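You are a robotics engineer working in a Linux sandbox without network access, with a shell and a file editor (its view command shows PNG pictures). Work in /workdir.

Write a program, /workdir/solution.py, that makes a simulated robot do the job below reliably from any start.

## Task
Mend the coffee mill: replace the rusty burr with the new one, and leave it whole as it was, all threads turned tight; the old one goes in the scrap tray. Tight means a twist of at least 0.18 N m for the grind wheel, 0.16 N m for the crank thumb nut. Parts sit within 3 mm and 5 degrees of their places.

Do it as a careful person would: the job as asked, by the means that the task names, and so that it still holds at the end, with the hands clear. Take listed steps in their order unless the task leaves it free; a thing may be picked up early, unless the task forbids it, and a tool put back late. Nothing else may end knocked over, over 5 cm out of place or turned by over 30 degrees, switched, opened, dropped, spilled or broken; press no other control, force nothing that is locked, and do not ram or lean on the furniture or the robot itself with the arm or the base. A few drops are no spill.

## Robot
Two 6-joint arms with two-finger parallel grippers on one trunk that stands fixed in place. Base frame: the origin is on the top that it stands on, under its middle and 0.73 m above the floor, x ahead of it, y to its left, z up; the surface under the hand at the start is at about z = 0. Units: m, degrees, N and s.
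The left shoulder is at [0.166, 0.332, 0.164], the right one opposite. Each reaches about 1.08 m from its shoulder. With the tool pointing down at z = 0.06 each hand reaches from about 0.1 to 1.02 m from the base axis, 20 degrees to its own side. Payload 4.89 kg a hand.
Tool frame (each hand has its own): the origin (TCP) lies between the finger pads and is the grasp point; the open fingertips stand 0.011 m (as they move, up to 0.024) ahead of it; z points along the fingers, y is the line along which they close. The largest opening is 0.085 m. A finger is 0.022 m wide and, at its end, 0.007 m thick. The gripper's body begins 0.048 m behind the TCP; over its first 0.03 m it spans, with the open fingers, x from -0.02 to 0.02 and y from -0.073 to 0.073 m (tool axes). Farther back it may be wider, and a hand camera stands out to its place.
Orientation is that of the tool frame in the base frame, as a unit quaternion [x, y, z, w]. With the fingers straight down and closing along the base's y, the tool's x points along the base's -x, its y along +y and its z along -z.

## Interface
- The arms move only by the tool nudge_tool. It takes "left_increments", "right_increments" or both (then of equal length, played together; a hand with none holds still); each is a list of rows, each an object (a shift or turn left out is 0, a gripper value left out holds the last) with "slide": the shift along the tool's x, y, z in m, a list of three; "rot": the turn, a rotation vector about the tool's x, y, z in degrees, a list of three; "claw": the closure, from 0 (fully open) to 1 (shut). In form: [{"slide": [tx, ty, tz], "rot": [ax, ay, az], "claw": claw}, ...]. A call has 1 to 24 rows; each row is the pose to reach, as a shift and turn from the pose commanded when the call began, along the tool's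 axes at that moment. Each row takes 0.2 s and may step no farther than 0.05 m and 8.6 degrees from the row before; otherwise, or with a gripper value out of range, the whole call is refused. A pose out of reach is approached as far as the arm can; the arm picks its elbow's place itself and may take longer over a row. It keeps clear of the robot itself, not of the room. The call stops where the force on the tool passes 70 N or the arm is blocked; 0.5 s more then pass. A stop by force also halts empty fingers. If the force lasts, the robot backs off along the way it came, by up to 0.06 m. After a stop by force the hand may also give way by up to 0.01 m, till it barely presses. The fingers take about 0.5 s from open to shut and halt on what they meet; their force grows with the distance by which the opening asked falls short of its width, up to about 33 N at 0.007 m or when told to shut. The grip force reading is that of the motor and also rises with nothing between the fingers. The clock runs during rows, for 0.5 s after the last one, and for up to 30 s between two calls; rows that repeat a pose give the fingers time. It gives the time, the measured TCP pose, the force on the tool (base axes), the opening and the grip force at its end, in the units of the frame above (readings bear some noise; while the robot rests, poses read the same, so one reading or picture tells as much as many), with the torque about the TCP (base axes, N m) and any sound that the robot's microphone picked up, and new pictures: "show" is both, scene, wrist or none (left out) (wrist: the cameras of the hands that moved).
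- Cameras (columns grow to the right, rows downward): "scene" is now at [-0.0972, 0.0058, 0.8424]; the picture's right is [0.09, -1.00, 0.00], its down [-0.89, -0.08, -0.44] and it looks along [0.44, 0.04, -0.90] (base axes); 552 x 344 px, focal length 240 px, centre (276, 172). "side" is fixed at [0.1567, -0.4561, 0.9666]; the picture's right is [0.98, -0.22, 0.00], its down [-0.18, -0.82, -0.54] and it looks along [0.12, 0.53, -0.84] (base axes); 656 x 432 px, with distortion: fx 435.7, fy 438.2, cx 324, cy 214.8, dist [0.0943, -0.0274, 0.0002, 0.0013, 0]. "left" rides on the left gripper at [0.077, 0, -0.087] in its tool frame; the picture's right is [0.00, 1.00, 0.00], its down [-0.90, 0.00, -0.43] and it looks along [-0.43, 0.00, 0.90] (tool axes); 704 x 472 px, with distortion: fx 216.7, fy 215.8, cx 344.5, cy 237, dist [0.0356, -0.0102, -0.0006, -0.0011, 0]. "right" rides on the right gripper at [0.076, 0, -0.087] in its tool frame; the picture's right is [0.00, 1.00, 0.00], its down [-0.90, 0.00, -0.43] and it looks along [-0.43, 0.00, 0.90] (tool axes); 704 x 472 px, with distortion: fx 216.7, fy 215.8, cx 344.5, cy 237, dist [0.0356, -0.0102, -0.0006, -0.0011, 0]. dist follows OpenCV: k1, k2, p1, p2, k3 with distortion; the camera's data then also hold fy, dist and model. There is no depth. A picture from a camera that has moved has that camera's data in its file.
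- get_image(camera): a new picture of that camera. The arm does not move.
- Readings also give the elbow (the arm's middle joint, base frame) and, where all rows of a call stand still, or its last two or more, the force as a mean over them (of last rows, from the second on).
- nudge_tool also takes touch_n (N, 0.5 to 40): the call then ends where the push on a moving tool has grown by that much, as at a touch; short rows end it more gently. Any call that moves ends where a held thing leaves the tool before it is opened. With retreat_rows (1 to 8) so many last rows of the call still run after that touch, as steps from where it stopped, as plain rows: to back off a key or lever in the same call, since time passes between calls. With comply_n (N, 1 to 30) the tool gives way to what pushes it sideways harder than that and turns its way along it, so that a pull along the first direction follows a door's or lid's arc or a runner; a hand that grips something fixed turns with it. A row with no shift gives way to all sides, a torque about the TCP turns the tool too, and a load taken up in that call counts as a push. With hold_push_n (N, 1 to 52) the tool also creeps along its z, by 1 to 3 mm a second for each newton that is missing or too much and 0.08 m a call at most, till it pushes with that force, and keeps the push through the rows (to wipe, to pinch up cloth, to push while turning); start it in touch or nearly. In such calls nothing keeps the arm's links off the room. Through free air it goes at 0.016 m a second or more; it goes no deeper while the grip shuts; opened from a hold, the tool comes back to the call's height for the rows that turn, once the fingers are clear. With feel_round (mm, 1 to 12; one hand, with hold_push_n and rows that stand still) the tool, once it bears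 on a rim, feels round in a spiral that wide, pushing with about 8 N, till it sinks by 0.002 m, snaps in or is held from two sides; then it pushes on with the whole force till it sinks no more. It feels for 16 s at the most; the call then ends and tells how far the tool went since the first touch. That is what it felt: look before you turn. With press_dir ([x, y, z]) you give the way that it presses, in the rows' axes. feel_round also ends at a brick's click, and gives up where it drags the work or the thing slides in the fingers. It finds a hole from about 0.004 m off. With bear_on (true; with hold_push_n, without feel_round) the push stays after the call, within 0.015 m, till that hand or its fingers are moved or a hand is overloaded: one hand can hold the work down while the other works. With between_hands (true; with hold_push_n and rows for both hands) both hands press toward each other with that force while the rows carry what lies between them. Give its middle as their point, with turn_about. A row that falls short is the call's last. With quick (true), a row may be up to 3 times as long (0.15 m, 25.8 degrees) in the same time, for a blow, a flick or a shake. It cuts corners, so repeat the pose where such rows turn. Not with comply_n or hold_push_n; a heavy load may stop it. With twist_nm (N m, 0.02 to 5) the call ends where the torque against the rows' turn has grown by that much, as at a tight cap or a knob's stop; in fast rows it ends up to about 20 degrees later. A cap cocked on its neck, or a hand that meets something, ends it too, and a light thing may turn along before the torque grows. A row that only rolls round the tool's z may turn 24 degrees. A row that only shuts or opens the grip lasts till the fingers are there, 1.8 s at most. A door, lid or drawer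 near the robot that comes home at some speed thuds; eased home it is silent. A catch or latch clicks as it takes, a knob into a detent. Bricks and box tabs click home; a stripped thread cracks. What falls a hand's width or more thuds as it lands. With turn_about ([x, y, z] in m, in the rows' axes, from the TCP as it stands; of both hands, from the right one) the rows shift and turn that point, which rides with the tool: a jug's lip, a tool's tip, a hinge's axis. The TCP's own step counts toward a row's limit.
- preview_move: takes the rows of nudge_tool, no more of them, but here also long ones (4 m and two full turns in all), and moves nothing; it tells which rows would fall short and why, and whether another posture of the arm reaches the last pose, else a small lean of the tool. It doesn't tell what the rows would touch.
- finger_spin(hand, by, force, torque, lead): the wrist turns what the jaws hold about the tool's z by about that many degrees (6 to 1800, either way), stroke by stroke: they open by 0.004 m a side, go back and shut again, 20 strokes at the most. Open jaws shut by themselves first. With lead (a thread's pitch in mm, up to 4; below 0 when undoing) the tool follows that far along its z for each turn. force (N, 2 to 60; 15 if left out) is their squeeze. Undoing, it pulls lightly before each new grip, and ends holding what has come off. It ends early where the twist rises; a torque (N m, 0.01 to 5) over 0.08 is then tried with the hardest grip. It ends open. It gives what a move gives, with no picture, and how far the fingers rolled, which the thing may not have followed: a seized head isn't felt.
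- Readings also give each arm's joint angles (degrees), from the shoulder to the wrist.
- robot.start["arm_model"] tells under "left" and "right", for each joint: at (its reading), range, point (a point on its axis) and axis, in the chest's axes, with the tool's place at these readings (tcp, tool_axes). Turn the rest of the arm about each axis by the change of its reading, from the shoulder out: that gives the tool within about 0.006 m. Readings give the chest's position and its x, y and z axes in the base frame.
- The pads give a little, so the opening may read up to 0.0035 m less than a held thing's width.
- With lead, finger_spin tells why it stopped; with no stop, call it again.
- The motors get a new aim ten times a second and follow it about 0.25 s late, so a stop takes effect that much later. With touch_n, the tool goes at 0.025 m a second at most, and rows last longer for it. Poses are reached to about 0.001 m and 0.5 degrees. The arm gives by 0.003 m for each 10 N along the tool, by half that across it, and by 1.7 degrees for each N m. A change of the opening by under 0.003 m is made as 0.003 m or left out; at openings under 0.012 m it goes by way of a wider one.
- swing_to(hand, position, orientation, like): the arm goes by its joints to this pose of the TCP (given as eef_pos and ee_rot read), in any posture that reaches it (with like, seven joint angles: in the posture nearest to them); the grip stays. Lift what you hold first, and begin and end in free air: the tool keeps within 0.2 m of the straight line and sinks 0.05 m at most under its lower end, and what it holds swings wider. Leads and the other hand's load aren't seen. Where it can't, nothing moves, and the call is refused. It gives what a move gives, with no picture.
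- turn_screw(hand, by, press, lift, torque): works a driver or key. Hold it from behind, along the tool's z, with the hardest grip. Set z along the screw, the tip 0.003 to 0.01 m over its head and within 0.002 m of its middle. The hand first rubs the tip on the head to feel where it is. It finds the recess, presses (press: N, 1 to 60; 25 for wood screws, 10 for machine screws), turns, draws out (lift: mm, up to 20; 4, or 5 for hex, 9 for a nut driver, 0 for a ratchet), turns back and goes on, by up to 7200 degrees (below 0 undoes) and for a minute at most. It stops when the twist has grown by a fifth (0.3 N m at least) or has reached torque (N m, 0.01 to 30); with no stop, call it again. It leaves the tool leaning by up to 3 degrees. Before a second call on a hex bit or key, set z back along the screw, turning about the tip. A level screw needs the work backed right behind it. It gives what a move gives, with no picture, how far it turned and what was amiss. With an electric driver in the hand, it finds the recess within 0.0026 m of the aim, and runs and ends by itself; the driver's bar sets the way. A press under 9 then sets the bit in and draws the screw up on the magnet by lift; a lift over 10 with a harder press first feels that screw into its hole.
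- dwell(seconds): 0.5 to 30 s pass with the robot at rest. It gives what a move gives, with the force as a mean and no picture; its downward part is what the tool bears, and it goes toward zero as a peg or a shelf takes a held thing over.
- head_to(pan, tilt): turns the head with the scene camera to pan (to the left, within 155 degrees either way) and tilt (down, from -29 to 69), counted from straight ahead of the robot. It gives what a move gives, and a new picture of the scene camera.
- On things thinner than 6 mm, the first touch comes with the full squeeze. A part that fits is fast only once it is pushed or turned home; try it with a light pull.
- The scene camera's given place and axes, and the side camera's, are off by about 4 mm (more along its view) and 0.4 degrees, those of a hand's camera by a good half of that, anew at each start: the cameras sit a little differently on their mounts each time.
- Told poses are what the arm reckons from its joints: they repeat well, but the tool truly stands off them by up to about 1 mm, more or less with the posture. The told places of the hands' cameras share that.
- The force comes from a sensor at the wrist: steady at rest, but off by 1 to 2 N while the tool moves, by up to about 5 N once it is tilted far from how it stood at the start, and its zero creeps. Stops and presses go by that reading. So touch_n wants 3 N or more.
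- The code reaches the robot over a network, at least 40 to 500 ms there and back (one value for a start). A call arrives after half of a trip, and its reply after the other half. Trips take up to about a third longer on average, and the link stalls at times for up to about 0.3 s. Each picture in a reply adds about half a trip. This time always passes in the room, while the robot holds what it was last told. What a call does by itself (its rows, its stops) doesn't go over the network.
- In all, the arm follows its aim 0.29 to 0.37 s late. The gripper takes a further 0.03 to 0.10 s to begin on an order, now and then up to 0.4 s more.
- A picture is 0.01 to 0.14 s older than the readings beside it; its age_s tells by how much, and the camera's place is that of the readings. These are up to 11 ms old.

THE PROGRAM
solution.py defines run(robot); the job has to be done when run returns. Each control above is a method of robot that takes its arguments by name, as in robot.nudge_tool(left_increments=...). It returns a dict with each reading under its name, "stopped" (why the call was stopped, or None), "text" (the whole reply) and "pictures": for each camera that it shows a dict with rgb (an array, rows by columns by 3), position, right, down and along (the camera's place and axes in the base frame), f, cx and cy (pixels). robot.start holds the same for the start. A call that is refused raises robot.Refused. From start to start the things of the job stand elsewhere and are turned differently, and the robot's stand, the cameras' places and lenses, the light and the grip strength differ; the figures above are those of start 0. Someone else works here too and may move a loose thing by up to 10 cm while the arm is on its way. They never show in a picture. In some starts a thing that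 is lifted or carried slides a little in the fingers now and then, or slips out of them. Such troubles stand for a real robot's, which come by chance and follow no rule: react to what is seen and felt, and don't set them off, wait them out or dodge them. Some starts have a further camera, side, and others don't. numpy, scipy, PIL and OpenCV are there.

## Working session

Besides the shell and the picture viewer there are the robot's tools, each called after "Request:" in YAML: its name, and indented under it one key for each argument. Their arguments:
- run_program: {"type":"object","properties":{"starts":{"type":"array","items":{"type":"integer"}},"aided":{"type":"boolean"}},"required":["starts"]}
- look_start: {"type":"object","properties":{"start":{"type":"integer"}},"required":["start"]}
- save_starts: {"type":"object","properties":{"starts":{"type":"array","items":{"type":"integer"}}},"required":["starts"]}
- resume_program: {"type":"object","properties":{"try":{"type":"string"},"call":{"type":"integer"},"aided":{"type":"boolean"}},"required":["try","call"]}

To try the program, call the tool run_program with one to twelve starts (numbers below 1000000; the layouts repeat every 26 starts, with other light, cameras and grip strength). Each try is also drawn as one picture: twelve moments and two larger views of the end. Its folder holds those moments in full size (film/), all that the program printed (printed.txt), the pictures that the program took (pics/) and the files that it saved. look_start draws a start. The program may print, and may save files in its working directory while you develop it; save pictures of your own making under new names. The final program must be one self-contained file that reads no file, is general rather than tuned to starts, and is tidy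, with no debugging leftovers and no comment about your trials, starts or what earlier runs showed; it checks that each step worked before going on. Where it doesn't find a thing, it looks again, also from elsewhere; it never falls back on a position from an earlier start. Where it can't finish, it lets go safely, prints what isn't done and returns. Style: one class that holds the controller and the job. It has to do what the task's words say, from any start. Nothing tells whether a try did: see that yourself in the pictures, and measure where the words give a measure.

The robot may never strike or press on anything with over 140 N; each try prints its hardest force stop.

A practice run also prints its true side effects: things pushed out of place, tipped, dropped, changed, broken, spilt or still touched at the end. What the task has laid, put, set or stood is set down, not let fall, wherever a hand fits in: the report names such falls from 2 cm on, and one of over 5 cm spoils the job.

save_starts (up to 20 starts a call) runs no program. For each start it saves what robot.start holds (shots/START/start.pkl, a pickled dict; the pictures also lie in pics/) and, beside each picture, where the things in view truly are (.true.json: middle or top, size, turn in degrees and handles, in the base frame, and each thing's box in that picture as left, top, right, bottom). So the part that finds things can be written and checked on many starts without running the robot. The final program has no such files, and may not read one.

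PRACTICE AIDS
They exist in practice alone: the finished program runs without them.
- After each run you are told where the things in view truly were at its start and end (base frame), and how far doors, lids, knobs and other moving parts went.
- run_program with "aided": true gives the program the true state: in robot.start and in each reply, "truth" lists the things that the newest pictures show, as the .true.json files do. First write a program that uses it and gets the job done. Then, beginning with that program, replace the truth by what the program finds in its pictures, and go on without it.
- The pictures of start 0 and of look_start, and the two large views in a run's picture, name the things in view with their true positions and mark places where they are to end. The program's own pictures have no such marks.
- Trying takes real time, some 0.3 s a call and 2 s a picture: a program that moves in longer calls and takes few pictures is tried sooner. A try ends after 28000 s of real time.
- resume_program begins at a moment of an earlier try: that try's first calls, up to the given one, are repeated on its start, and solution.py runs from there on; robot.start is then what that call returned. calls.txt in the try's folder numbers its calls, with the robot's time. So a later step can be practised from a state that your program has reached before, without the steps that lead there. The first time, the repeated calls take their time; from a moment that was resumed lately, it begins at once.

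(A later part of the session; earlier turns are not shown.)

```bash
cd /workdir && ls && wc -l dev/v6/sol.py && sed -n 1,400p dev/v6/sol.py
```

```text
__pycache__
dev
dump.py
pics
runs
shots
solution.py
start0
1543 dev/v6/sol.py
"""Replaces the rusty burr of a hand coffee mill with the new one."""
import itertools
import math
from collections import namedtuple

import cv2
import numpy as np
from scipy.ndimage import maximum_filter1d
from scipy.optimize import least_squares, minimize
from scipy.spatial.transform import Rotation

# A pose of the tool is an array: x, y, z, yaw, lean (of the closing line), tilt (about the closing line).
# A part's Place has its origin in the middle of its underside, and its z along the hole for the shaft.
Place = namedtuple('Place', 'origin axes')
View = namedtuple('View', 'rgb tones grain origin axes lens')
# The edges that an eye sees, on a level grid with this corner, step and height.
Sight = namedtuple('Sight', 'eye edges corner step z')
Mesh = namedtuple('Mesh', 'ends normals sharp points middle size')
# The grip for work on the shaft. level: of the fingertips above the underside, ahead: of the TCP.
Grip = namedtuple('Grip', 'width level ahead tilt')
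# A way to take a part: the tool's pose, the width, and whether it is the grip for work on the shaft.
Grasp = namedtuple('Grasp', 'pose width proper')
# A part in the hand, with its place in the tool's axes.
Load = namedtuple('Load', 'name width proper place')
# seat: height of the underside in the mill. period: turn that leaves it alike. pitch: of its thread.
# fill: how much of its surroundings must show its colour.
# rim: height and radius of a circle that shows from above. rests: lean and tilt at which it can lie.
# pinches: point, closing lines and width for taking it as it lies.
# solids: origin, axis and profile (radius, height; in mm) of the round bodies that make it up.
Part = namedtuple('Part', 'seat period pitch colour fill rim grip rests pinches solids')

UP = np.array([0.0, 0.0, 1.0])
DOWN = np.diag([-1.0, 1.0, -1.0])
ENDS = np.array([UP, -UP])
ACROSS = np.array([[math.cos(turn), math.sin(turn), 0] for turn in np.radians(np.arange(0, 360, 15))])
BURR = Part(0.103, 0, 0, 'steel', 0.08, (0.031, 0.0104), Grip(0.0208, 0.0270, 0.0180, 30), [(0, 0), (0, 111)],
            [((0, 0, 0.027), ACROSS, 0.0208), ((0, 0, 0.015), ENDS, 0.031)],
            [((0, 0, 0), 2, [(5.5, 0), (21, 0), (21, 2), (17, 11), (10.4, 22), (10.4, 31), (5.5, 31)])])
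PARTS = {
    'thumb nut': Part(
        0.193, 0, 0.001, 'brass', 0.08, (0.009, 0.0120), Grip(0.0235, 0.0020, 0.0243, 0), [(0, 0), (0, 90), (0, 180)],
        [((0, 0, 0.006), ACROSS, 0.0235), ((0, 0, 0.0085), ENDS, 0.017)],
        [((0, 0, 0), 2, [(4, 0), (11.7, 0), (11.7, 6), (11.7, 12.5), (6.3, 16.3), (0.1, 17)])]),
    'crank': Part(
        0.181, 360, 0, 'grey', 0.02, (0.012, 0.0105), Grip(0.0204, 0.0022, 0.0243, 0), [(0, 0), (75, 0), (-75, 0), (0, 161)],
        [((0.095, 0, 0.032), ACROSS, 0.026), ((0.055, 0, 0.0065), np.roll(ACROSS, 1, 1), 0.0076)],
        [((0, 0, 0), 2, [(4.4, 0), (10.3, 0), (10.3, 12), (4.4, 12)]),
         ((0, 0, 6.5), 0, [(3.8, x) for x in range(12, 101, 11)]),
         ((95, 0, 0), 2, [(6, 10), (9, 20), (13, 30), (12.7, 35), (11, 40), (7.5, 44), (3, 45.5)])]),
    'collar': Part(
        0.172, 90, 0, 'grey', 0.08, (0.009, 0.0114), Grip(0.0232, 0.0018, 0.0243, 0), [(0, 0), (0, 90)],
        [((0, 0, 0.0045), ACROSS, 0.0232), ((0, 0, 0.0045), ENDS, 0.009)],
        [((0, 0, 0), 2, [(4.4, 0), (11.4, 0), (11.4, 4.5), (11.4, 9), (4.4, 9)])]),
    'wheel': Part(
        0.163, 0, 0.0015, 'brass or glare', 0.08, (0.009, 0.0171), Grip(0.0332, 0.0020, 0.0234, 0), [(0, 0), (0, 90), (0, 180)],
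        [((0, 0, 0.0045), ACROSS, 0.0332), ((0, 0, 0.0045), ENDS, 0.009)],
        [((0, 0, 0), 2, [(6.3, 0), (17, 0), (17, 4.5), (17, 9), (5.4, 9)])]),
    'hopper': Part(
        0.103, 180, 0, 'copper', 0.08, (0.053, 0.0493), Grip(0.0220, 0.0470, 0.0243, 0), [(0, 0), (0, 62), (0, 130), (0, 177)],
        [((0, 0, 0.006), ACROSS, 0.058)],
        [((0, 0, 0), 2, [(24, 0), (28.5, 0), (29.5, 12), (38, 23), (45, 36), (48, 47), (49.3, 53), (47, 53)]),
         ((0, 0, 0), 2, [(11, 60), (4.5, 60)])]),
    'new burr': BURR,
    'rusty burr': BURR._replace(colour='copper'),
    'mill': Part(
        0, 0, 0, 'copper', 0.08, None, None, [(0, 91), (0, 105)], [],
        [((0, 0, 0), 2, [(63, 99), (63, 100)]), ((0, 0, 103), 2, [(29.5, 12), (38, 23), (45, 36), (48, 47), (49.3, 53), (47, 53)]),
         ((0, 0, 163), 2, [(17, 0), (17, 9), (11.4, 9), (11.4, 18)]), ((0, 0, 193), 2, [(11.7, 0), (11.7, 12.5), (6.3, 16.3)])]),
}
STACK = ('hopper', 'wheel', 'collar', 'crank', 'thumb nut')
REBUILD = ('new burr', *STACK)
THREAD_TURNS = 6
TIGHT = 0.3
BODY_TOP, BODY_HALF, SHOULDER, SHAFT_TOP, NUT_HEIGHT, MILL_TOP = 0.100, 0.065, 0.191, 0.204, 0.2065, 0.226
HOPPER_RIM, PLATE_RIM = (0.156, 0.0470), (0.105, 0.0376)
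# Height, inner and outer radius at which the bar of a mounted part shows.
BARS = {'crank': (0.190, 0.052, 0.068), 'hopper': (0.161, 0.024, 0.040)}
TRAY_FLOOR, TRAY_TOP = 0.004, 0.030
# Heights at which a fallen part is looked for on the mill.
PERCHES = (0.102, 0.120, 0.140, 0.158, 0.175)
# How well a part's outline and colour match where it is surely, and where it is likely, seen.
SURE, LIKELY = 0.86, 0.70

# The room: beyond NEAR, whatever is not table counts as TALL. The hands stay short of FAR,
# and the elbow out of a zone (x, y, radius, top) behind the right shoulder.
NEAR, TALL, FAR = 0.45, 0.27, 0.73
KEEP_OUT = (-0.35, -0.74, 0.28, 0.47)

# Limits of the logarithms of green, red over green and green over blue, counted from the table's wood.
COLOURS = {
    'wood': ((-1.2, -0.12, -0.11), (9, 0.12, 0.25)),
    'grey': ((-9, -0.30, -0.48), (9, 0.06, -0.11)),
    'steel': ((-9, -0.60, -0.75), (9, 0.15, 0.15)),
    'brass': ((-9, -0.05, 0.28), (9, 0.33, 9)),
    'glare': ((0.2, -0.35, -0.50), (9, -0.05, 9)),
    'copper': ((-9, 0.30, -0.08), (9, 9, 9)),
    'red': ((-1.8, 0.22, -0.6), (9, 9, -0.08)),
    'blue': ((-1.8, -9, -9), (9, -0.27, -0.50)),
}

FULL_OPENING, FINGER_HALF = 0.0853, 0.011
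SHOULDER_HEIGHT, UPPER_ARM, FOREARM = 0.164, 0.425, 0.392
WRIST_OFFSET, WRIST_LINK, WRIST_BEHIND, WRIST_LIMIT = 0.133, 0.100, 0.242, 166
TILTS = np.arange(-35, 66, 5)
CAMERA = np.array([0.077, 0.0, -0.087])
FINGER_ROW = 258
SIDE = {'right': 1, 'left': -1}
CELL = 0.005
ROUND = np.arange(0, 360, 4.0)


# -------------------------------------------------------------------- geometry

def frame(yaw, lean=0.0, tilt=0.0):
    return Rotation.from_euler('ZXY', [yaw, lean, tilt], degrees=True).as_matrix()


def pose_at(xy, z, yaw, tilt=0.0):
    return np.r_[xy, z, yaw, 0.0, tilt]


def tool_axes(pose):
    return frame(*pose[3:]) @ DOWN


def shifted(pose, shift):
    return pose + np.r_[shift, 0, 0, 0]


def rolled(pose, degrees):
    """The pose turned about the tool's own axis."""
    angles = Rotation.from_matrix(frame(*pose[3:]) @ frame(degrees)).as_euler('ZXY', degrees=True)
    return np.r_[pose[:3], pose[3] + degrees + wrap(angles[0] - pose[3] - degrees), angles[1:]]


def standing(xy, z, yaw=0.0):
    return Place(np.r_[xy, z], frame(yaw))


def placed(points, place):
    return place.origin + points @ place.axes.T


def is_upright(place):
    return place.axes[2, 2] > 0.999


def along(degrees):
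    return np.stack([np.cos(np.radians(degrees)), np.sin(np.radians(degrees))], -1)


def bearing(vector):
    return math.degrees(math.atan2(vector[1], vector[0]))


def wrap(degrees, period=360):
    return (degrees + period / 2) % period - period / 2


def distance(a, b):
    return np.linalg.norm(np.subtract(a, b), axis=-1)


def square_grid(centre, half, step):
    ticks = np.arange(-half, half + step / 2, step)
    return np.dstack(np.meshgrid(ticks, ticks, indexing='ij')) + centre


def polar_grid(centre, radii, angles=ROUND):
    return centre + np.asarray(radii)[None, :, None] * along(angles)[:, None, :]


def gaps(points, columns):
    """Distance of each point from the nearest of the upright columns (x, y, radius, top)."""
    beside = distance(points[:, None, :2], columns[:, :2]) - columns[:, 2]
    above = points[:, None, 2] - columns[:, 3]
    return np.where(np.minimum(beside, above) > 0, np.hypot(beside, above), np.maximum(beside, above)).min(1)


def fingertip(opening):
    """How far the fingertips stand ahead of the TCP."""
    return np.interp(opening, (0.022, 0.033, 0.06, FULL_OPENING), (0.0243, 0.0234, 0.0195, 0.011))


def finger_corners(opening):
    return np.array(list(itertools.product(
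        (-FINGER_HALF, FINGER_HALF), (-opening / 2 - 0.007, opening / 2 + 0.007), [fingertip(opening)])))


def hand_balls(opening):
    """Balls (x, y, z in the tool's axes, radius) that cover the fingers, knuckles, body and camera."""
    half, tip = opening / 2, fingertip(opening)
    finger = [(x, half + 0.0035, tip - back, 0.0045) for x in (-0.007, 0.007) for back in (0.004, 0.016)]
    finger += [(0, half + 0.008, tip - 0.034, 0.013), (0, 0.7 * half + 0.022, tip - 0.058, 0.019), (0, 0.048, -0.066, 0.022)]
    body = [(0, 0, z, 0.043) for z in (-0.09, -0.13, -0.18)]
    return np.r_[finger, np.multiply(finger, (1, -1, 1, 1)), body, [(*CAMERA, 0.035)]]


def mesh(solids):
    """The edges of round bodies, each with its two ends, the normals of the faces beside it, and if it is sharp."""
    edges = []
    for origin, axis, profile in solids:
        def ring(radius, height, turn):
            return np.roll(np.c_[radius * along(np.arange(turn, turn + 360, 10)), np.full(36, height)], axis + 1, 1)
        slopes = np.diff(profile, axis=0)[:, ::-1] * (1, -1)
        slopes = slopes / distance(slopes, 0)[:, None]
        for i, corner in enumerate(profile):
            below, above = slopes[max(i - 1, 0)], slopes[min(i, len(slopes) - 1)]
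            sharp = below @ above < 0.88 or (abs(below[1]) > 0.999 and i in (0, len(slopes)))
            start = origin + ring(*corner, 0)
            edges.append([start, origin + ring(*corner, 10), ring(*below, 5), ring(*above, 5), np.full((36, 3), sharp)])
            if i < len(slopes):
                edges.append([start, origin + ring(*profile[i + 1], 0), ring(*above, -5), ring(*above, 5), 0 * start])
    edges = np.concatenate(edges, 1)
    ends = edges[:2] / 1000
    low, high = ends[0].min(0), ends[0].max(0)
    return Mesh(ends, edges[2:4], edges[4, :, 0] > 0, ends[0, ::5], (low + high) / 2, (high - low).max() / 2)


MESHES = {name: mesh(part.solids) for name, part in PARTS.items()}


def centre_of(name, place):
    return placed(MESHES[name].middle, place)[:2]


def floor_of(name, place):
    return placed(MESHES[name].ends[0], place)[:, 2].min()


def resting(name, xy, floor, axes):
    """The place with these axes at which the part's middle is over the point and it touches the floor."""
    turned = Place(np.zeros(3), axes)
    return Place(np.r_[xy - centre_of(name, turned), floor - floor_of(name, turned)], axes)


def axial_grasp(name, place, yaw):
    """The grasp for work on the shaft, of a part that stands or leans at this place."""
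    grip = PARTS[name].grip
    axes = place.axes @ frame(yaw - bearing(place.axes[:, 0]), 0, grip.tilt)
    angles = Rotation.from_matrix(axes).as_euler('ZXY', degrees=True)
    angles[0] = yaw + wrap(angles[0] - yaw)
    return Grasp(np.r_[placed(grip.level * UP, place) + grip.ahead * axes[:, 2], angles], grip.width, is_upright(place))


def pinch_grasps(name, place):
    """Ways to take a part as it lies, with the fingers clear of the floor and of its wider portions.

    Each comes with a cost, which mostly tells how far from upright the hand could set it down."""
    surface = placed(np.linspace(*MESHES[name].ends, 4, endpoint=False).reshape(-1, 3), place)
    floor = max(surface[:, 2].min(), 0)
    for rank, (point, lines, width) in enumerate(PARTS[name].pinches):
        point = placed(point + 0.003 * place.axes[2, 2] * UP, place)
        for line, tilt in itertools.product(lines @ place.axes.T, TILTS[::2]):
            if abs(line[2]) > 0.72:
                continue
            angles = bearing(line) - 90, math.degrees(math.asin(line[2])), tilt
            axes = frame(*angles) @ DOWN
            local = (surface - point) @ axes
            wide = local[(abs(local[:, 1]) > width / 2 + 0.001) | (local[:, 2] < -0.055)]
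            up = DOWN @ axes.T @ place.axes[:, 2]
            left = math.degrees(math.acos(min(1, (along(TILTS) @ (up[2], -up[0])).max())))
            for depth, aside in itertools.product((0.009, 0.005), (0, -0.004, 0.004, -0.008, 0.008)):
                position = point + axes @ (aside, 0, depth - fingertip(width))
                rubs = (abs(wide[:, 0] - aside) < FINGER_HALF + 0.001) & (wide[:, 2] < depth + 0.001)
                lowest = placed(finger_corners(width), Place(position, axes))[:, 2].min()
                if lowest > floor + 0.0008 and not rubs.any():
                    cost = left + 20 * rank + 0.5 * abs(angles[1]) + 0.15 * abs(tilt) + 500 * (abs(aside) - depth)
                    yield cost, Grasp(np.r_[position, angles], width, False)
                    break


# -------------------------------------------------------------------- pictures

def remounted(view, error):
    """The view with its camera shifted and turned in its own axes."""
    return view._replace(origin=view.origin + view.axes @ error[:3],
                         axes=view.axes @ Rotation.from_rotvec(error[3:6]).as_matrix())


def pixels(view, xy, z):
    """Columns and rows of points at the height z."""
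    points = np.concatenate([xy, np.broadcast_to(z, xy.shape[:-1])[..., None]], -1)
    local = (points - view.origin) @ view.axes
    x, y = np.moveaxis(np.clip(local[..., :2] / np.maximum(local[..., 2:], 1e-4), -3, 3), -1, 0)
    fx, fy, cx, cy, k1, k2, p1, p2, k3 = view.lens
    r2 = np.minimum(x * x + y * y, 4.5)
    gain = 1 + r2 * (k1 + r2 * (k2 + r2 * k3))
    column = cx + fx * (x * gain + 2 * p1 * x * y + p2 * (r2 + 2 * x * x))
    row = cy + fy * (y * gain + 2 * p2 * x * y + p1 * (r2 + 2 * y * y))
    return column.astype(np.float32), row.astype(np.float32)


def in_sight(view, xy, z):
    column, row = pixels(view, xy, z)
    return (column > 1) & (column < view.rgb.shape[1] - 2) & (row > 1) & (row < FINGER_ROW)


def sample(view, image, xy, z):
    return cv2.remap(image, *pixels(view, xy, z), cv2.INTER_CUBIC, borderMode=cv2.BORDER_REPLICATE)


def shows(view, colour, xy, z):
    """Which of the points have this colour in the picture. Steel mirrors what is round it, and is told by its glitter."""
    tones = sample(view, view.tones, xy, z)
    found = np.any([((tones > low) & (tones < high)).all(-1) for low, high in map(COLOURS.get, colour.split(' or '))], 0)
    return found & (sample(view, view.grain, xy, z) > 0.04) if colour == 'steel' else found


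def edge_map(view, grid, z, faint):
    """The edges on a level grid, as vectors with twice their direction and a size that nears 1."""
    patch = cv2.GaussianBlur(sample(view, view.tones, grid, z), (0, 0), 0.7) * [1, 2, 1.5]
    gx, gy = np.gradient(patch, axis=(0, 1))
    edges = ((gx + 1j * gy) ** 2).sum(2) / ((gx ** 2 + gy ** 2).sum(2) + faint ** 2)
    return np.dstack([edges.real, edges.imag]).astype(np.float32)


def match(edges, pattern):
    return cv2.filter2D(edges[..., 0], -1, pattern.real) + cv2.filter2D(edges[..., 1], -1, pattern.imag)


def find_rings(view, centre, half, z, radius):
    """Level circles of this height and radius near the centre, as (share of the rim seen, middle), best first."""
    step = max(min(radius / 16, 0.0015), 0.7 * (view.origin[2] - z) / view.lens[0])
    grid = square_grid(centre, half + radius + 3 * step, step)
    offsets = square_grid(0, math.ceil(radius / step) + 2, 1) @ [1, 1j]
    ring = np.exp(-((abs(offsets) - radius / step) / 0.9) ** 2)
    score = match(edge_map(view, grid, z, 0.04), ring / ring.sum() * np.exp(2j * np.angle(offsets)))
    peaks = (score == cv2.dilate(score, np.ones((9, 9)))) & (score > 0.3)
    peaks &= (distance(grid, centre) <= half) & in_sight(view, grid, z)
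    return sorted(zip(score[peaks], grid[peaks]), key=lambda found: -found[0])


def ring_score(view, centre, z, radius):
    return max((score for score, _ in find_rings(view, centre, 0.004, z, radius)), default=0.0)


def fit_circle(view, centre, z, radius, reach, dark_inside=False):
    """Middle, radius and edge points of the circle that lies within reach of the given one."""
    circle = np.r_[centre, radius]
    for span in (reach, max(0.0012, reach / 2)):
        radii = circle[2] + np.linspace(-span, span, 41)
        strip = sample(view, view.rgb, polar_grid(circle[:2], radii), z)
        slope = cv2.GaussianBlur(np.gradient(strip, axis=1), (7, 3), 0)
        strength = slope.sum(2) if dark_inside else np.linalg.norm(slope, axis=2)
        best = np.clip(strength.argmax(1), 1, 39)
        before, peak, after = (strength[np.arange(len(ROUND)), best + k] for k in (-1, 0, 1))
        fine = np.clip(0.5 * (before - after) / np.minimum(before - 2 * peak + after, -1e-6), -1, 1)
        points = circle[:2] + (radii[best] + fine * span / 20)[:, None] * along(ROUND)
        fit = least_squares(lambda c: distance(points, c[:2]) - c[2], circle,
                            loss='cauchy', f_scale=0.0002, x_scale=0.001)
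        circle = fit.x
    return circle[:2], circle[2], points[abs(fit.fun) < 0.0005]


def fit_mounting(views, outlines, z, guess):
    """The camera error (6 values) and circle (3 values) that bring the outlines of several views together."""
    rays = [(np.c_[points, np.full(len(points), z)] - view.origin) @ view.axes
            for view, points in zip((remounted(view, guess) for view in views), outlines)]

    def misfit(x):
        terms = [x[:3] / 0.0025, x[3:6] / 0.005]
        for view, local in zip((remounted(view, x) for view in views), rays):
            way = local @ view.axes.T
            points = view.origin[:2] + way[:, :2] * (z - view.origin[2]) / way[:, 2:]
            terms.append((distance(points, x[6:8]) - x[8]) / 0.0008)
        return np.concatenate(terms)
    return least_squares(misfit, guess, x_scale=0.001).x


def find_bar(view, centre, z, inner, outer):
    """Direction of a narrow grey bar that runs out from the centre, or None."""
    angles = np.arange(0, 360, 0.5)
    line = polar_grid(centre, np.linspace(inner, outer, 12), angles)
    middle, left, right = (sample(view, view.tones, line + k * along(angles + 90)[:, None], z) for k in (0, 0.01, -0.01))
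    bar = (shows(view, 'grey', line, z) & (np.minimum(distance(middle, left), distance(middle, right)) > 0.22)).mean(1)
    wide = np.mean([np.roll(bar, k) for k in range(-3, 4)], 0)
    if wide.max() < 0.7:
        return None
    offsets = wrap(angles - angles[wide.argmax()])
    return angles[wide.argmax()] + np.average(offsets, weights=bar * (abs(offsets) < 20))


def square_hole_yaw(view, centre, z):
    grid = square_grid(centre, 0.008, 0.0002)
    gx, gy = np.gradient(cv2.GaussianBlur(sample(view, view.rgb, grid, z).sum(2), (0, 0), 2))
    slopes = (gx + 1j * gy)[distance(grid, centre) < 0.0075]
    return np.angle((slopes ** 4 / (abs(slopes) ** 2 + 1e-6)).sum(), deg=True) / 4


def body_yaw(view, centre):
    """Direction of the edges of the mill's square top, from 0 to 90 degrees."""
    yaws = np.arange(0, 360, 0.25)
    spread = np.r_[np.linspace(-0.06, -0.02, 20), np.linspace(0.02, 0.06, 20)]
    lines = [sample(view, view.tones, polar_grid(centre, spread, yaws + 90)
                    + (BODY_HALF + 0.0008 * k) * along(yaws)[:, None], BODY_TOP) for k in range(-2, 3)]
    contrast = sum(abs(np.clip(outer - inner, -0.15, 0.15).mean(1)).sum(1)
                   for inner, outer in zip(lines, lines[2:]))
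    return yaws[contrast.reshape(4, -1).sum(0).argmax()]
```

```bash
cd /workdir && sed -n 400,800p dev/v6/sol.py
```

```text
def find_tray(view, colour, centre, half, z):
    """Outline of the largest patch of a tray's colour near the centre, or None."""
    grid = square_grid(centre, half, 0.002)
    mask = (shows(view, colour, grid, z) & in_sight(view, grid, z)).astype(np.uint8)
    mask = cv2.morphologyEx(mask, cv2.MORPH_OPEN, np.ones((3, 3)))
    count, labels, stats, _ = cv2.connectedComponentsWithStats(mask)
    areas = stats[1:, cv2.CC_STAT_AREA] * 0.002 ** 2
    areas[areas > 0.03] = 0
    if count < 2 or areas.max() < 0.004:
        return None
    return cv2.convexHull(grid[labels == 1 + areas.argmax()].astype(np.float32))[:, 0]


def middle_of(outline):
    return np.array(cv2.minAreaRect(outline)[0])


def find_mill(view, centre, half):
    """Rough middle of the mill near the centre and the rim by which it shows, or None."""
    for rim, colour, probe in ((HOPPER_RIM, 'copper', (0.030, 0.040)), (PLATE_RIM, 'grey', (0.025, 0.029))):
        for score, xy in find_rings(view, centre, half, *rim):
            if score > 0.62 and shows(view, colour, polar_grid(xy, probe), rim[0]).mean() > 0.45:
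                return xy, rim
    return None


def find_copper(views):
    """The spot on the near part of the table that shows most copper."""
    grid = square_grid(np.array([0.12, 0.0]), 0.33, 0.004)
    copper = sum(shows(view, 'copper', grid, 0.06) & in_sight(view, grid, 0.06) for view in views)
    return grid.reshape(-1, 2)[cv2.GaussianBlur(copper.astype(np.float32), (0, 0), 6).argmax()]


def topmost_part(view, centre, rim):
    """The uppermost part on the shaft, seen from straight above; None for the bare shaft."""
    def share(colour, radii, z):
        return shows(view, colour, polar_grid(centre, radii), z).mean()

    def has_rim(name):
        part = PARTS[name]
        return ring_score(view, centre, part.seat + part.rim[0], part.rim[1]) > 0.55

    if rim == PLATE_RIM:
        if share('copper', (0.013, 0.016), 0.12) > 0.5:
            return 'rusty burr'
        return 'new burr' if has_rim('new burr') else None
    if find_bar(view, centre, *BARS['crank']) is not None:
        return 'thumb nut' if share('brass', (0.008, 0.010), 0.2) > 0.4 else 'crank'
    if np.median(sample(view, view.tones, polar_grid(centre, (0.0145, 0.016)), 0.172)[..., 0]) < -0.8:
        return 'hopper'
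    return 'collar' if has_rim('collar') else 'wheel'


def floor_under(view, xy):
    """Height of what a small part lies on: a tray's floor or the table."""
    around = polar_grid(xy, (0.026, 0.030))
    return TRAY_FLOOR * any(shows(view, colour, around, 0).mean() > 0.4 for colour in ('blue', 'red'))


def contour(sight, name, place):
    """The part's edges that the eye sees: their cells on the sight's grid, and their weights to match its edges."""
    shape = MESHES[name]
    facing = (shape.normals * ((sight.eye - place.origin) @ place.axes - shape.ends.mean(0))).sum(-1) > 0
    rays = placed(shape.ends[:, np.where(shape.sharp, facing.any(0), facing[0] != facing[1])], place) - sight.eye
    ends = sight.eye[:2] + rays[..., :2] * (sight.z - sight.eye[2]) / rays[..., 2:]
    ways = (ends[1] - ends[0]) @ [1, 1j] / (2 * math.pi * shape.size) + 1e-9
    return (ends.mean(0) - sight.corner) / sight.step, -ways ** 2 / abs(ways)


def agreement(sights, name, place):
    """How much of the part's contours is seen, and how long they are, both in rounds of the part."""
    seen = length = 0
    for sight in sights:
        cells, weights = contour(sight, name, place)
        if not len(cells):
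            return 0.0, 1.0
        edges = cv2.remap(sight.edges, cells[None, :, ::-1].astype(np.float32), None, cv2.INTER_LINEAR)[0]
        seen, length = seen + edges[:, 0] @ weights.real + edges[:, 1] @ weights.imag, length + abs(weights).sum()
    return seen / len(sights), length / len(sights)


def merit(seen, length):
    return seen - 0.42 * length


def resting_fits(sights, name, rests, floor, allowed):
    """For each way to lie on the floor, the merit and the place of the best fit with its middle in an allowed cell."""
    size, (_, _, corner, step, _) = MESHES[name].size, sights[0]
    reach, middle = math.ceil(1.7 * size / step), len(allowed) // 2
    for lean, tilt in rests:
        for yaw in np.arange(0, 360, 130 * step / size) if name == 'crank' or 0 < tilt < 170 else [0]:
            place = resting(name, corner + middle * step, floor, frame(yaw, lean, tilt))
            score = 0
            for sight in sights:
                cells, weights = contour(sight, name, place)
                pattern = np.zeros((2 * reach + 1,) * 2, np.complex64)
                np.add.at(pattern, tuple(np.clip(np.rint(cells).astype(int) - middle, -reach, reach).T + reach), weights)
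                score = score + merit(allowed * match(sight.edges, pattern), abs(weights).sum()) / len(sights)
            yield score.max(), resting(name, corner + step * np.argwhere(score == score.max())[0], floor, place.axes)


def polished(sights, name, place, free):
    """The place near this one that fits best: as the part lies or, if it is free, with any lean and height."""
    shape = MESHES[name]
    ways = np.diag([0.001, 0.001, 0.003, *[0.0012 / shape.size] * 3])[slice(None) if free else [0, 1, 5]]

    def moved(x):
        axes = Rotation.from_rotvec(x @ ways[:, 3:]).as_matrix() @ place.axes
        return Place(placed(shape.middle, place) + x @ ways[:, :3] - axes @ shape.middle, axes)

    x = np.zeros(len(ways))
    for blur in (2.5, 1.2, 0.3) if free else (1.2, 0.3):
        soft = [sight._replace(edges=cv2.GaussianBlur(sight.edges, (0, 0), blur)) for sight in sights]
        simplex = np.r_[[x], x + (0.5 + blur) * np.eye(len(x))]
        x = minimize(lambda x: -np.divide(*agreement(soft, name, moved(x))), x, method='Nelder-Mead',
                     options={'initial_simplex': simplex, 'maxfev': 7 * len(x) ** 2}).x
    return moved(x)


def best_place(views, name, centre, half, floor, others, expected):
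    """The place near the centre whose contours fit the views best, with what is seen of them and their length.

    The part's middle keeps out of the other things' columns; an axis like the expected one wins a tie."""
    size = MESHES[name].size
    step, z = min(max(size / 20, half / 100), 0.0015), floor + 0.7 * min(size, 0.03)
    grid = square_grid(centre, step * math.ceil((half + 1.7 * size) / step), step)
    sights = [Sight(view.origin, edge_map(view, grid, z, 0.06) * in_sight(view, grid, z)[..., None], grid[0, 0], step, z)
              for view in views]
    tint = np.median([shows(view, PARTS[name].colour, grid, z) for view in views], 0).astype(np.float32)
    allowed = (distance(grid, centre) <= half) & (cv2.GaussianBlur(tint, (0, 0), 0.5 * size / step) > 2 * PARTS[name].fill)
    for x, y, radius, top in others[distance(others[:, :2], centre) < half + others[:, 2]]:
        allowed &= (distance(grid, (x, y)) >= radius) | (top < floor + 0.008)
    rests = PARTS[name].rests + ([(0, 35)] if floor > TRAY_TOP else [])

    def worth(place):
        return merit(*agreement(sights, name, place)) + 0.01 * place.axes[:, 2] @ expected

    fits = [place for _, place in sorted(resting_fits(sights, name, rests, floor, allowed), key=lambda fit: -fit[0])[:4]]
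    place = max((polished(sights, name, place, False) for place in fits), key=worth)
    if floor > TRAY_TOP or place.axes[:, 2] @ expected < 0.99 or worth(place) < 0.2:
        free = polished(sights, name, place, True)
        apart = free.axes[:, 2] @ place.axes[:, 2] < 0.985 or abs(floor_of(name, free) - floor) > 0.003
        if floor > TRAY_TOP or (apart and worth(free) > worth(place) + 0.12):
            place = free
    return place, agreement(sights, name, place)


def colour_share(view, name, place):
    """How much of the part's inner area shows its colour."""
    shape = MESHES[name]
    points = shape.points[shape.points[:, 2] < 0.0105] if name == 'crank' else 0.8 * shape.points + 0.2 * shape.middle
    points = placed(points, place)
    return shows(view, PARTS[name].colour, points[None, :, :2], points[None, :, 2]).mean()


def refined(view, name, place):
    """The exact place of a part that is seen closely from about its axis."""
    view = view._replace(origin=(view.origin - place.origin) @ place.axes, axes=place.axes.T @ view.axes)
    (height, radius), xy, yaw = PARTS[name].rim, np.zeros(2), 0.0
    middle, found, points = fit_circle(view, xy, height, radius, 0.002)
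    if abs(found - radius) < 0.0005 + 0.03 * radius and len(points) > 0.5 * len(ROUND):
        xy = middle
    if name == 'collar':
        yaw = square_hole_yaw(view, xy, height)
    if name == 'crank':
        yaw = find_bar(view, xy, 0.009, 0.030, 0.055) or yaw
    if name == 'hopper':
        xy = fit_circle(view, xy, 0.060, 0.011, 0.0015)[0]
        yaw = find_bar(view, xy, 0.058, 0.024, 0.044) or yaw
    return Place(placed(np.r_[xy, 0], place), place.axes @ frame(yaw))


class MillMender:
    """The right hand strips and rebuilds the mill; the left one takes the rusty burr to the scrap tray."""

    def __init__(self, robot):
        self.robot = robot
        self.state = robot.start
        chest = np.array(robot.start['chest position'])
        self.base = {hand: chest[:2] + robot.start['arm_model'][hand]['point'][0][:2] for hand in SIDE}
        self.aim = {hand: self.measured(hand) for hand in SIDE}
        self.load = dict.fromkeys(SIDE)
        self.wood = {}
        self.mounting = {hand: np.zeros(6) for hand in SIDE}
        self.table = square_grid(np.array([0.4, 0.0]), 0.8, CELL)
        self.bare_room = self.table_room = None
        self.mill = self.mill_yaw = self.mill_view = None
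        self.mounted = ['rusty burr', *STACK]
        self.handled = 'mill'
        self.hopper_turn = 0.0
        self.loose = {}
        self.lost = {}
        self.misses = []
        self.chance = np.random.default_rng(0)

    # ---------------------------------------------------------------- arms

    def measured(self, hand):
        return Place(np.array(self.state[hand + '_eef_pos']), Rotation.from_quat(self.state[hand + '_ee_rot']).as_matrix())

    def wrist(self, hand):
        return self.state[hand + '_joint angles'][6]

    def pose(self, hand):
        """The commanded pose; its yaw counts the wrist's turns."""
        yaw, lean, tilt = Rotation.from_matrix(self.aim[hand].axes @ DOWN).as_euler('ZXY', degrees=True)
        rough = SIDE[hand] * (self.state[hand + '_joint angles'][0] - self.wrist(hand))
        return np.r_[self.aim[hand].origin, rough + wrap(yaw - rough), lean, tilt]

    def heading(self, hand, xy):
        """The direction of the arm with its wrist over this point: the yaw in the middle of the wrist's range."""
        reach = xy[:2] - self.base[hand]
        skew = math.degrees(math.asin(min(WRIST_OFFSET / np.linalg.norm(reach), 0.9)))
        return bearing(reach) - SIDE[hand] * skew

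    def nearest_yaw(self, hand, xy, yaw, period=360):
        """Of the yaws that the period makes alike, the one nearest to the middle of the wrist's range."""
        middle = self.heading(hand, xy)
        return middle + wrap(yaw - middle, period)

    def outward(self, hand, xy):
        """The yaw that points away from the nearer of the two arms."""
        base = min(self.base.values(), key=lambda base: distance(base, xy))
        middle = self.heading(hand, xy)
        return middle + np.clip(wrap(bearing(xy - base) - middle), -140, 140)

    def yaws_around(self, hand, xy, step):
        """Yaws all round, beginning with the one that points away from the robot."""
        turns = sorted(range(step - 180, 181, step), key=abs)
        return [self.nearest_yaw(hand, xy, self.outward(hand, xy) + turn) for turn in turns]

    def rows(self, hand, poses):
        """The poses as shifts and turns from the commanded one; the turns go on past half a turn."""
        start, axes = self.aim[hand]
        rows, last = [], np.zeros(3)
        for pose in poses:
            turn = Rotation.from_matrix(axes.T @ tool_axes(pose)).as_rotvec(degrees=True)
            last = turn * (1 - 360 / np.linalg.norm(turn)) if distance(turn, last) > 180 else turn
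            rows.append({'slide': ((pose[:3] - start) @ axes).tolist(), 'rot': last.tolist()})
        return rows

    def nudge(self, hand, rows, **options):
        """Plays the rows and keeps track of the commanded pose. Tells whether they ran through."""
        start, axes = self.aim[hand]
        way = axes @ rows[-1].get('slide', np.zeros(3))
        self.state = self.robot.nudge_tool(**{hand + '_increments': rows}, **options)
        if not self.state['stopped'] and 'out of reach' not in self.state['text']:
            turn = Rotation.from_rotvec(rows[-1].get('rot', np.zeros(3)), degrees=True)
            self.aim[hand] = Place(start + way, axes @ turn.as_matrix())
            return True
        position, axes = self.measured(hand)
        if "row's line" in self.state['text'] and way @ way > 1e-10:
            position = start + way * (way @ (position - start)) / (way @ way)
        self.aim[hand] = Place(position, axes)
        return False

    def move(self, hand, *goals, step=0.04, opening=None, **options):
        """Moves through these poses in straight lines. Tells whether the hand got to the last."""
        poses = [self.pose(hand)]
        for goal in goals:
            change = goal - poses[-1]
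            count = max(1, math.ceil(np.linalg.norm(change[:3]) / step), math.ceil(abs(change[3:]).sum() / 8.3))
            poses += list(np.linspace(poses[-1], goal, count + 1)[1:])
        for first in range(1, len(poses), 21):
            rows = self.rows(hand, poses[first:first + 21])
            if opening is not None:
                rows[0]['claw'] = 1 - opening / FULL_OPENING
            if not self.nudge(hand, rows, **options):
                return False
        return True

    def rise(self, hand, height, **options):
        return self.move(hand, shifted(self.pose(hand), height * UP), **options)

    def roll(self, hand, degrees, sink=0.0, rate=23.5, **options):
        """Turns the tool about its own axis; positive is clockwise from above."""
        count = max(1, math.ceil(abs(degrees) / rate))
        for first in range(0, count, 24):
            shares = np.arange(1, min(24, count - first) + 1) / count
            if not self.nudge(hand, [{'slide': [0, 0, sink * f], 'rot': [0, 0, degrees * f]} for f in shares], **options):
                return False
        return True

    def jaws(self, hand, opening):
        self.nudge(hand, [{'claw': 1 - min(opening / FULL_OPENING, 1)}])

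    def settle(self, hand):
        """In free air, draws the tracked pose toward the measured one, so that no error builds up."""
        (aimed, aimed_axes), (position, axes) = self.aim[hand], self.measured(hand)
        error = Rotation.from_matrix(aimed_axes.T @ axes).as_rotvec()
        self.aim[hand] = Place(aimed + 0.4 * (position - aimed), aimed_axes @ Rotation.from_rotvec(0.4 * error).as_matrix())

    def arc(self, hand, start, goal):
        """Poses from start to goal, with the wrist going round the arm's base."""
        ends = []
        for pose in (start, goal):
            reach = pose[:2] - WRIST_BEHIND * tool_axes(pose)[:2, 2] - self.base[hand]
            ends.append(np.r_[np.linalg.norm(reach), bearing(reach), pose[2:]])
        count = math.ceil(max(distance(start[:3], goal[:3]) / 0.034, abs(goal - start)[3:].sum() / 7.5, 1))
        poses = np.linspace(*ends, count + 1)
        for pose in poses:
            pose[:2] = self.base[hand] + pose[0] * along(pose[1]) + WRIST_BEHIND * tool_axes(pose)[:2, 2]
        return poses

    def route(self, hand, goal, opening=0.06):
        """Poses that cross to above the goal, each as low as is clear, or else where it is most nearly so."""
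        poses, things = self.arc(hand, self.pose(hand), goal), self.obstacles()
        if self.load[hand]:
            poses[1:-1, 2] = 0
        for pose in poses:
            low = max(pose[2], TRAY_TOP + 0.015 - self.underside(hand, pose), 0.32 * (self.mill_yaw is None))
            best = -math.inf, low
            for pose[2] in np.arange(low, max(low, 0.34) + 0.001, 0.02):
                best = max(best, (round(self.clearance(hand, pose, things, opening), 3), pose[2]))
                if best[0] >= 0.014:
                    break
            pose[2] = best[1]
        poses[:, 2] = maximum_filter1d(poses[:, 2], 3)
        return poses

    def travel(self, hand, goal, opening=None):
        """Goes up, across and down. Tells whether the hand got there."""
        poses = self.route(hand, goal, max(opening or 0, self.state[hand + '_width']))
        done = poses[0][2] < self.pose(hand)[2] + 0.002 or self.move(hand, poses[0])
        done = done and self.move(hand, *poses[1:], step=0.046, opening=opening)
        done = done and (poses[-1][2] < goal[2] + 0.0005 or self.move(hand, goal, step=0.022))
        self.settle(hand)
        return done

    def rest_pose(self, hand, heading, reach, z):
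        return pose_at(self.base[hand] + reach * along(heading) + WRIST_OFFSET * along(heading + SIDE[hand] * 90), z, heading)

    def swing_left(self, *headings):
        """Turns the raised left arm about its base."""
        if self.pose('left')[2] < 0.33:
            self.rise('left', 0.34 - self.pose('left')[2])
        for heading in headings:
            pose = self.rest_pose('left', heading, 0.40, 0.42)
            self.state = self.robot.swing_to(
                hand='left', position=pose[:3].tolist(), orientation=Rotation.from_matrix(tool_axes(pose)).as_quat().tolist(),
                like=[-heading, -5, 0, 85, 80, 90, 0])
            self.aim['left'] = self.measured('left')

    # ---------------------------------------------------------------- room to move

    def seat(self, name):
        return standing(self.mill, PARTS[name].seat, self.mill_yaw + self.hopper_turn * (name == 'hopper'))

    def obstacles(self, skip=None):
        """Upright columns (x, y, radius, top) that cover the mill and the parts that no hand holds."""
        if self.mill_yaw is None:
            return np.array([KEEP_OUT])
        body = self.mill + square_grid(0, BODY_HALF - 0.007, 0.0116).reshape(-1, 2) @ frame(self.mill_yaw)[:2, :2].T
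        columns = [KEEP_OUT, (*self.mill, 0.006, SHAFT_TOP), (*(self.mill + 0.078 * along(self.mill_yaw - 90)), 0.012, 0.04)]
        columns += [(*xy, 0.0085, BODY_TOP + 0.002) for xy in body]
        columns += [(*xy, 0.02, 0.02) for xy in self.lost.values()]
        held = [load.name for load in self.load.values() if load]
        for name, place in [(name, self.seat(name)) for name in self.mounted] + list(self.loose.items()):
            if name != skip and name not in held:
                columns += [(x, y, 0.003, z) for x, y, z in placed(MESHES[name].points, place)]
        return np.array(columns)

    def room_at(self, room, xy):
        cells = np.clip(np.rint((xy - self.table[0, 0]) / CELL).astype(int), 0, len(room) - 1)
        return room[cells[..., 0], cells[..., 1]]

    def arm_balls(self, hand, pose):
        """Balls (x, y, z, radius) that cover the arm from shoulder to wrist, or None if the pose is out of range."""
        ahead = tool_axes(pose)[:, 2]
        wrist = pose[:3] - WRIST_BEHIND * ahead
        heading = self.heading(hand, wrist)
        left = np.r_[along(heading + 90), 0]
        link = np.cross(ahead, left)
        joint, offset = wrist - WRIST_LINK * link / np.linalg.norm(link), SIDE[hand] * WRIST_OFFSET * left
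        shoulder = np.r_[self.base[hand], SHOULDER_HEIGHT]
        span = joint - offset - shoulder
        length = np.linalg.norm(span)
        if not 0.17 < length < 0.8 or distance(wrist[:2], self.base[hand]) < 0.26 or abs(pose[3] - heading) > WRIST_LIMIT + 8:
            return None
        part = (UPPER_ARM ** 2 - FOREARM ** 2 + length ** 2) / (2 * length)
        elbow = shoulder + (part * span + math.sqrt(UPPER_ARM ** 2 - part ** 2) * np.cross(span, left)) / length
        links = np.r_[np.linspace(shoulder, elbow, 6) + offset, np.linspace(elbow, joint - offset, 6, endpoint=False)]
        balls = [(*centre, 0.057) for centre in links] + [(*centre, 0.068) for centre in np.linspace(joint - offset, joint, 4)]
        return np.array([*balls, (*wrist, 0.057)])

    def clearance(self, hand, pose, things, opening):
        """The least gap between the arm, hand and load at this pose and the things round them."""
        arm = self.arm_balls(hand, pose)
        if arm is None:
            return -1.0
        tool, balls = Place(pose[:3], tool_axes(pose)), hand_balls(opening)
        if self.load[hand]:
            points = placed(MESHES[self.load[hand].name].points[::3], self.load[hand].place)
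            balls = np.r_[balls, np.c_[points, np.full(len(points), 0.003)]]
        balls = np.r_[np.c_[placed(balls[:, :3], tool), balls[:, 3]], arm[-5:]]
        x, under, radius = balls[:, 0], balls[:, 2] - balls[:, 3], balls[:, 3]
        tall = np.maximum(NEAR - x, self.room_at(self.table_room, balls[:, :2]) if self.mill is not None else 0) - radius
        balls = np.r_[balls, arm]
        return min((gaps(balls[:, :3], things) - balls[:, 3]).min(), under[radius > 0.015].min(),
```

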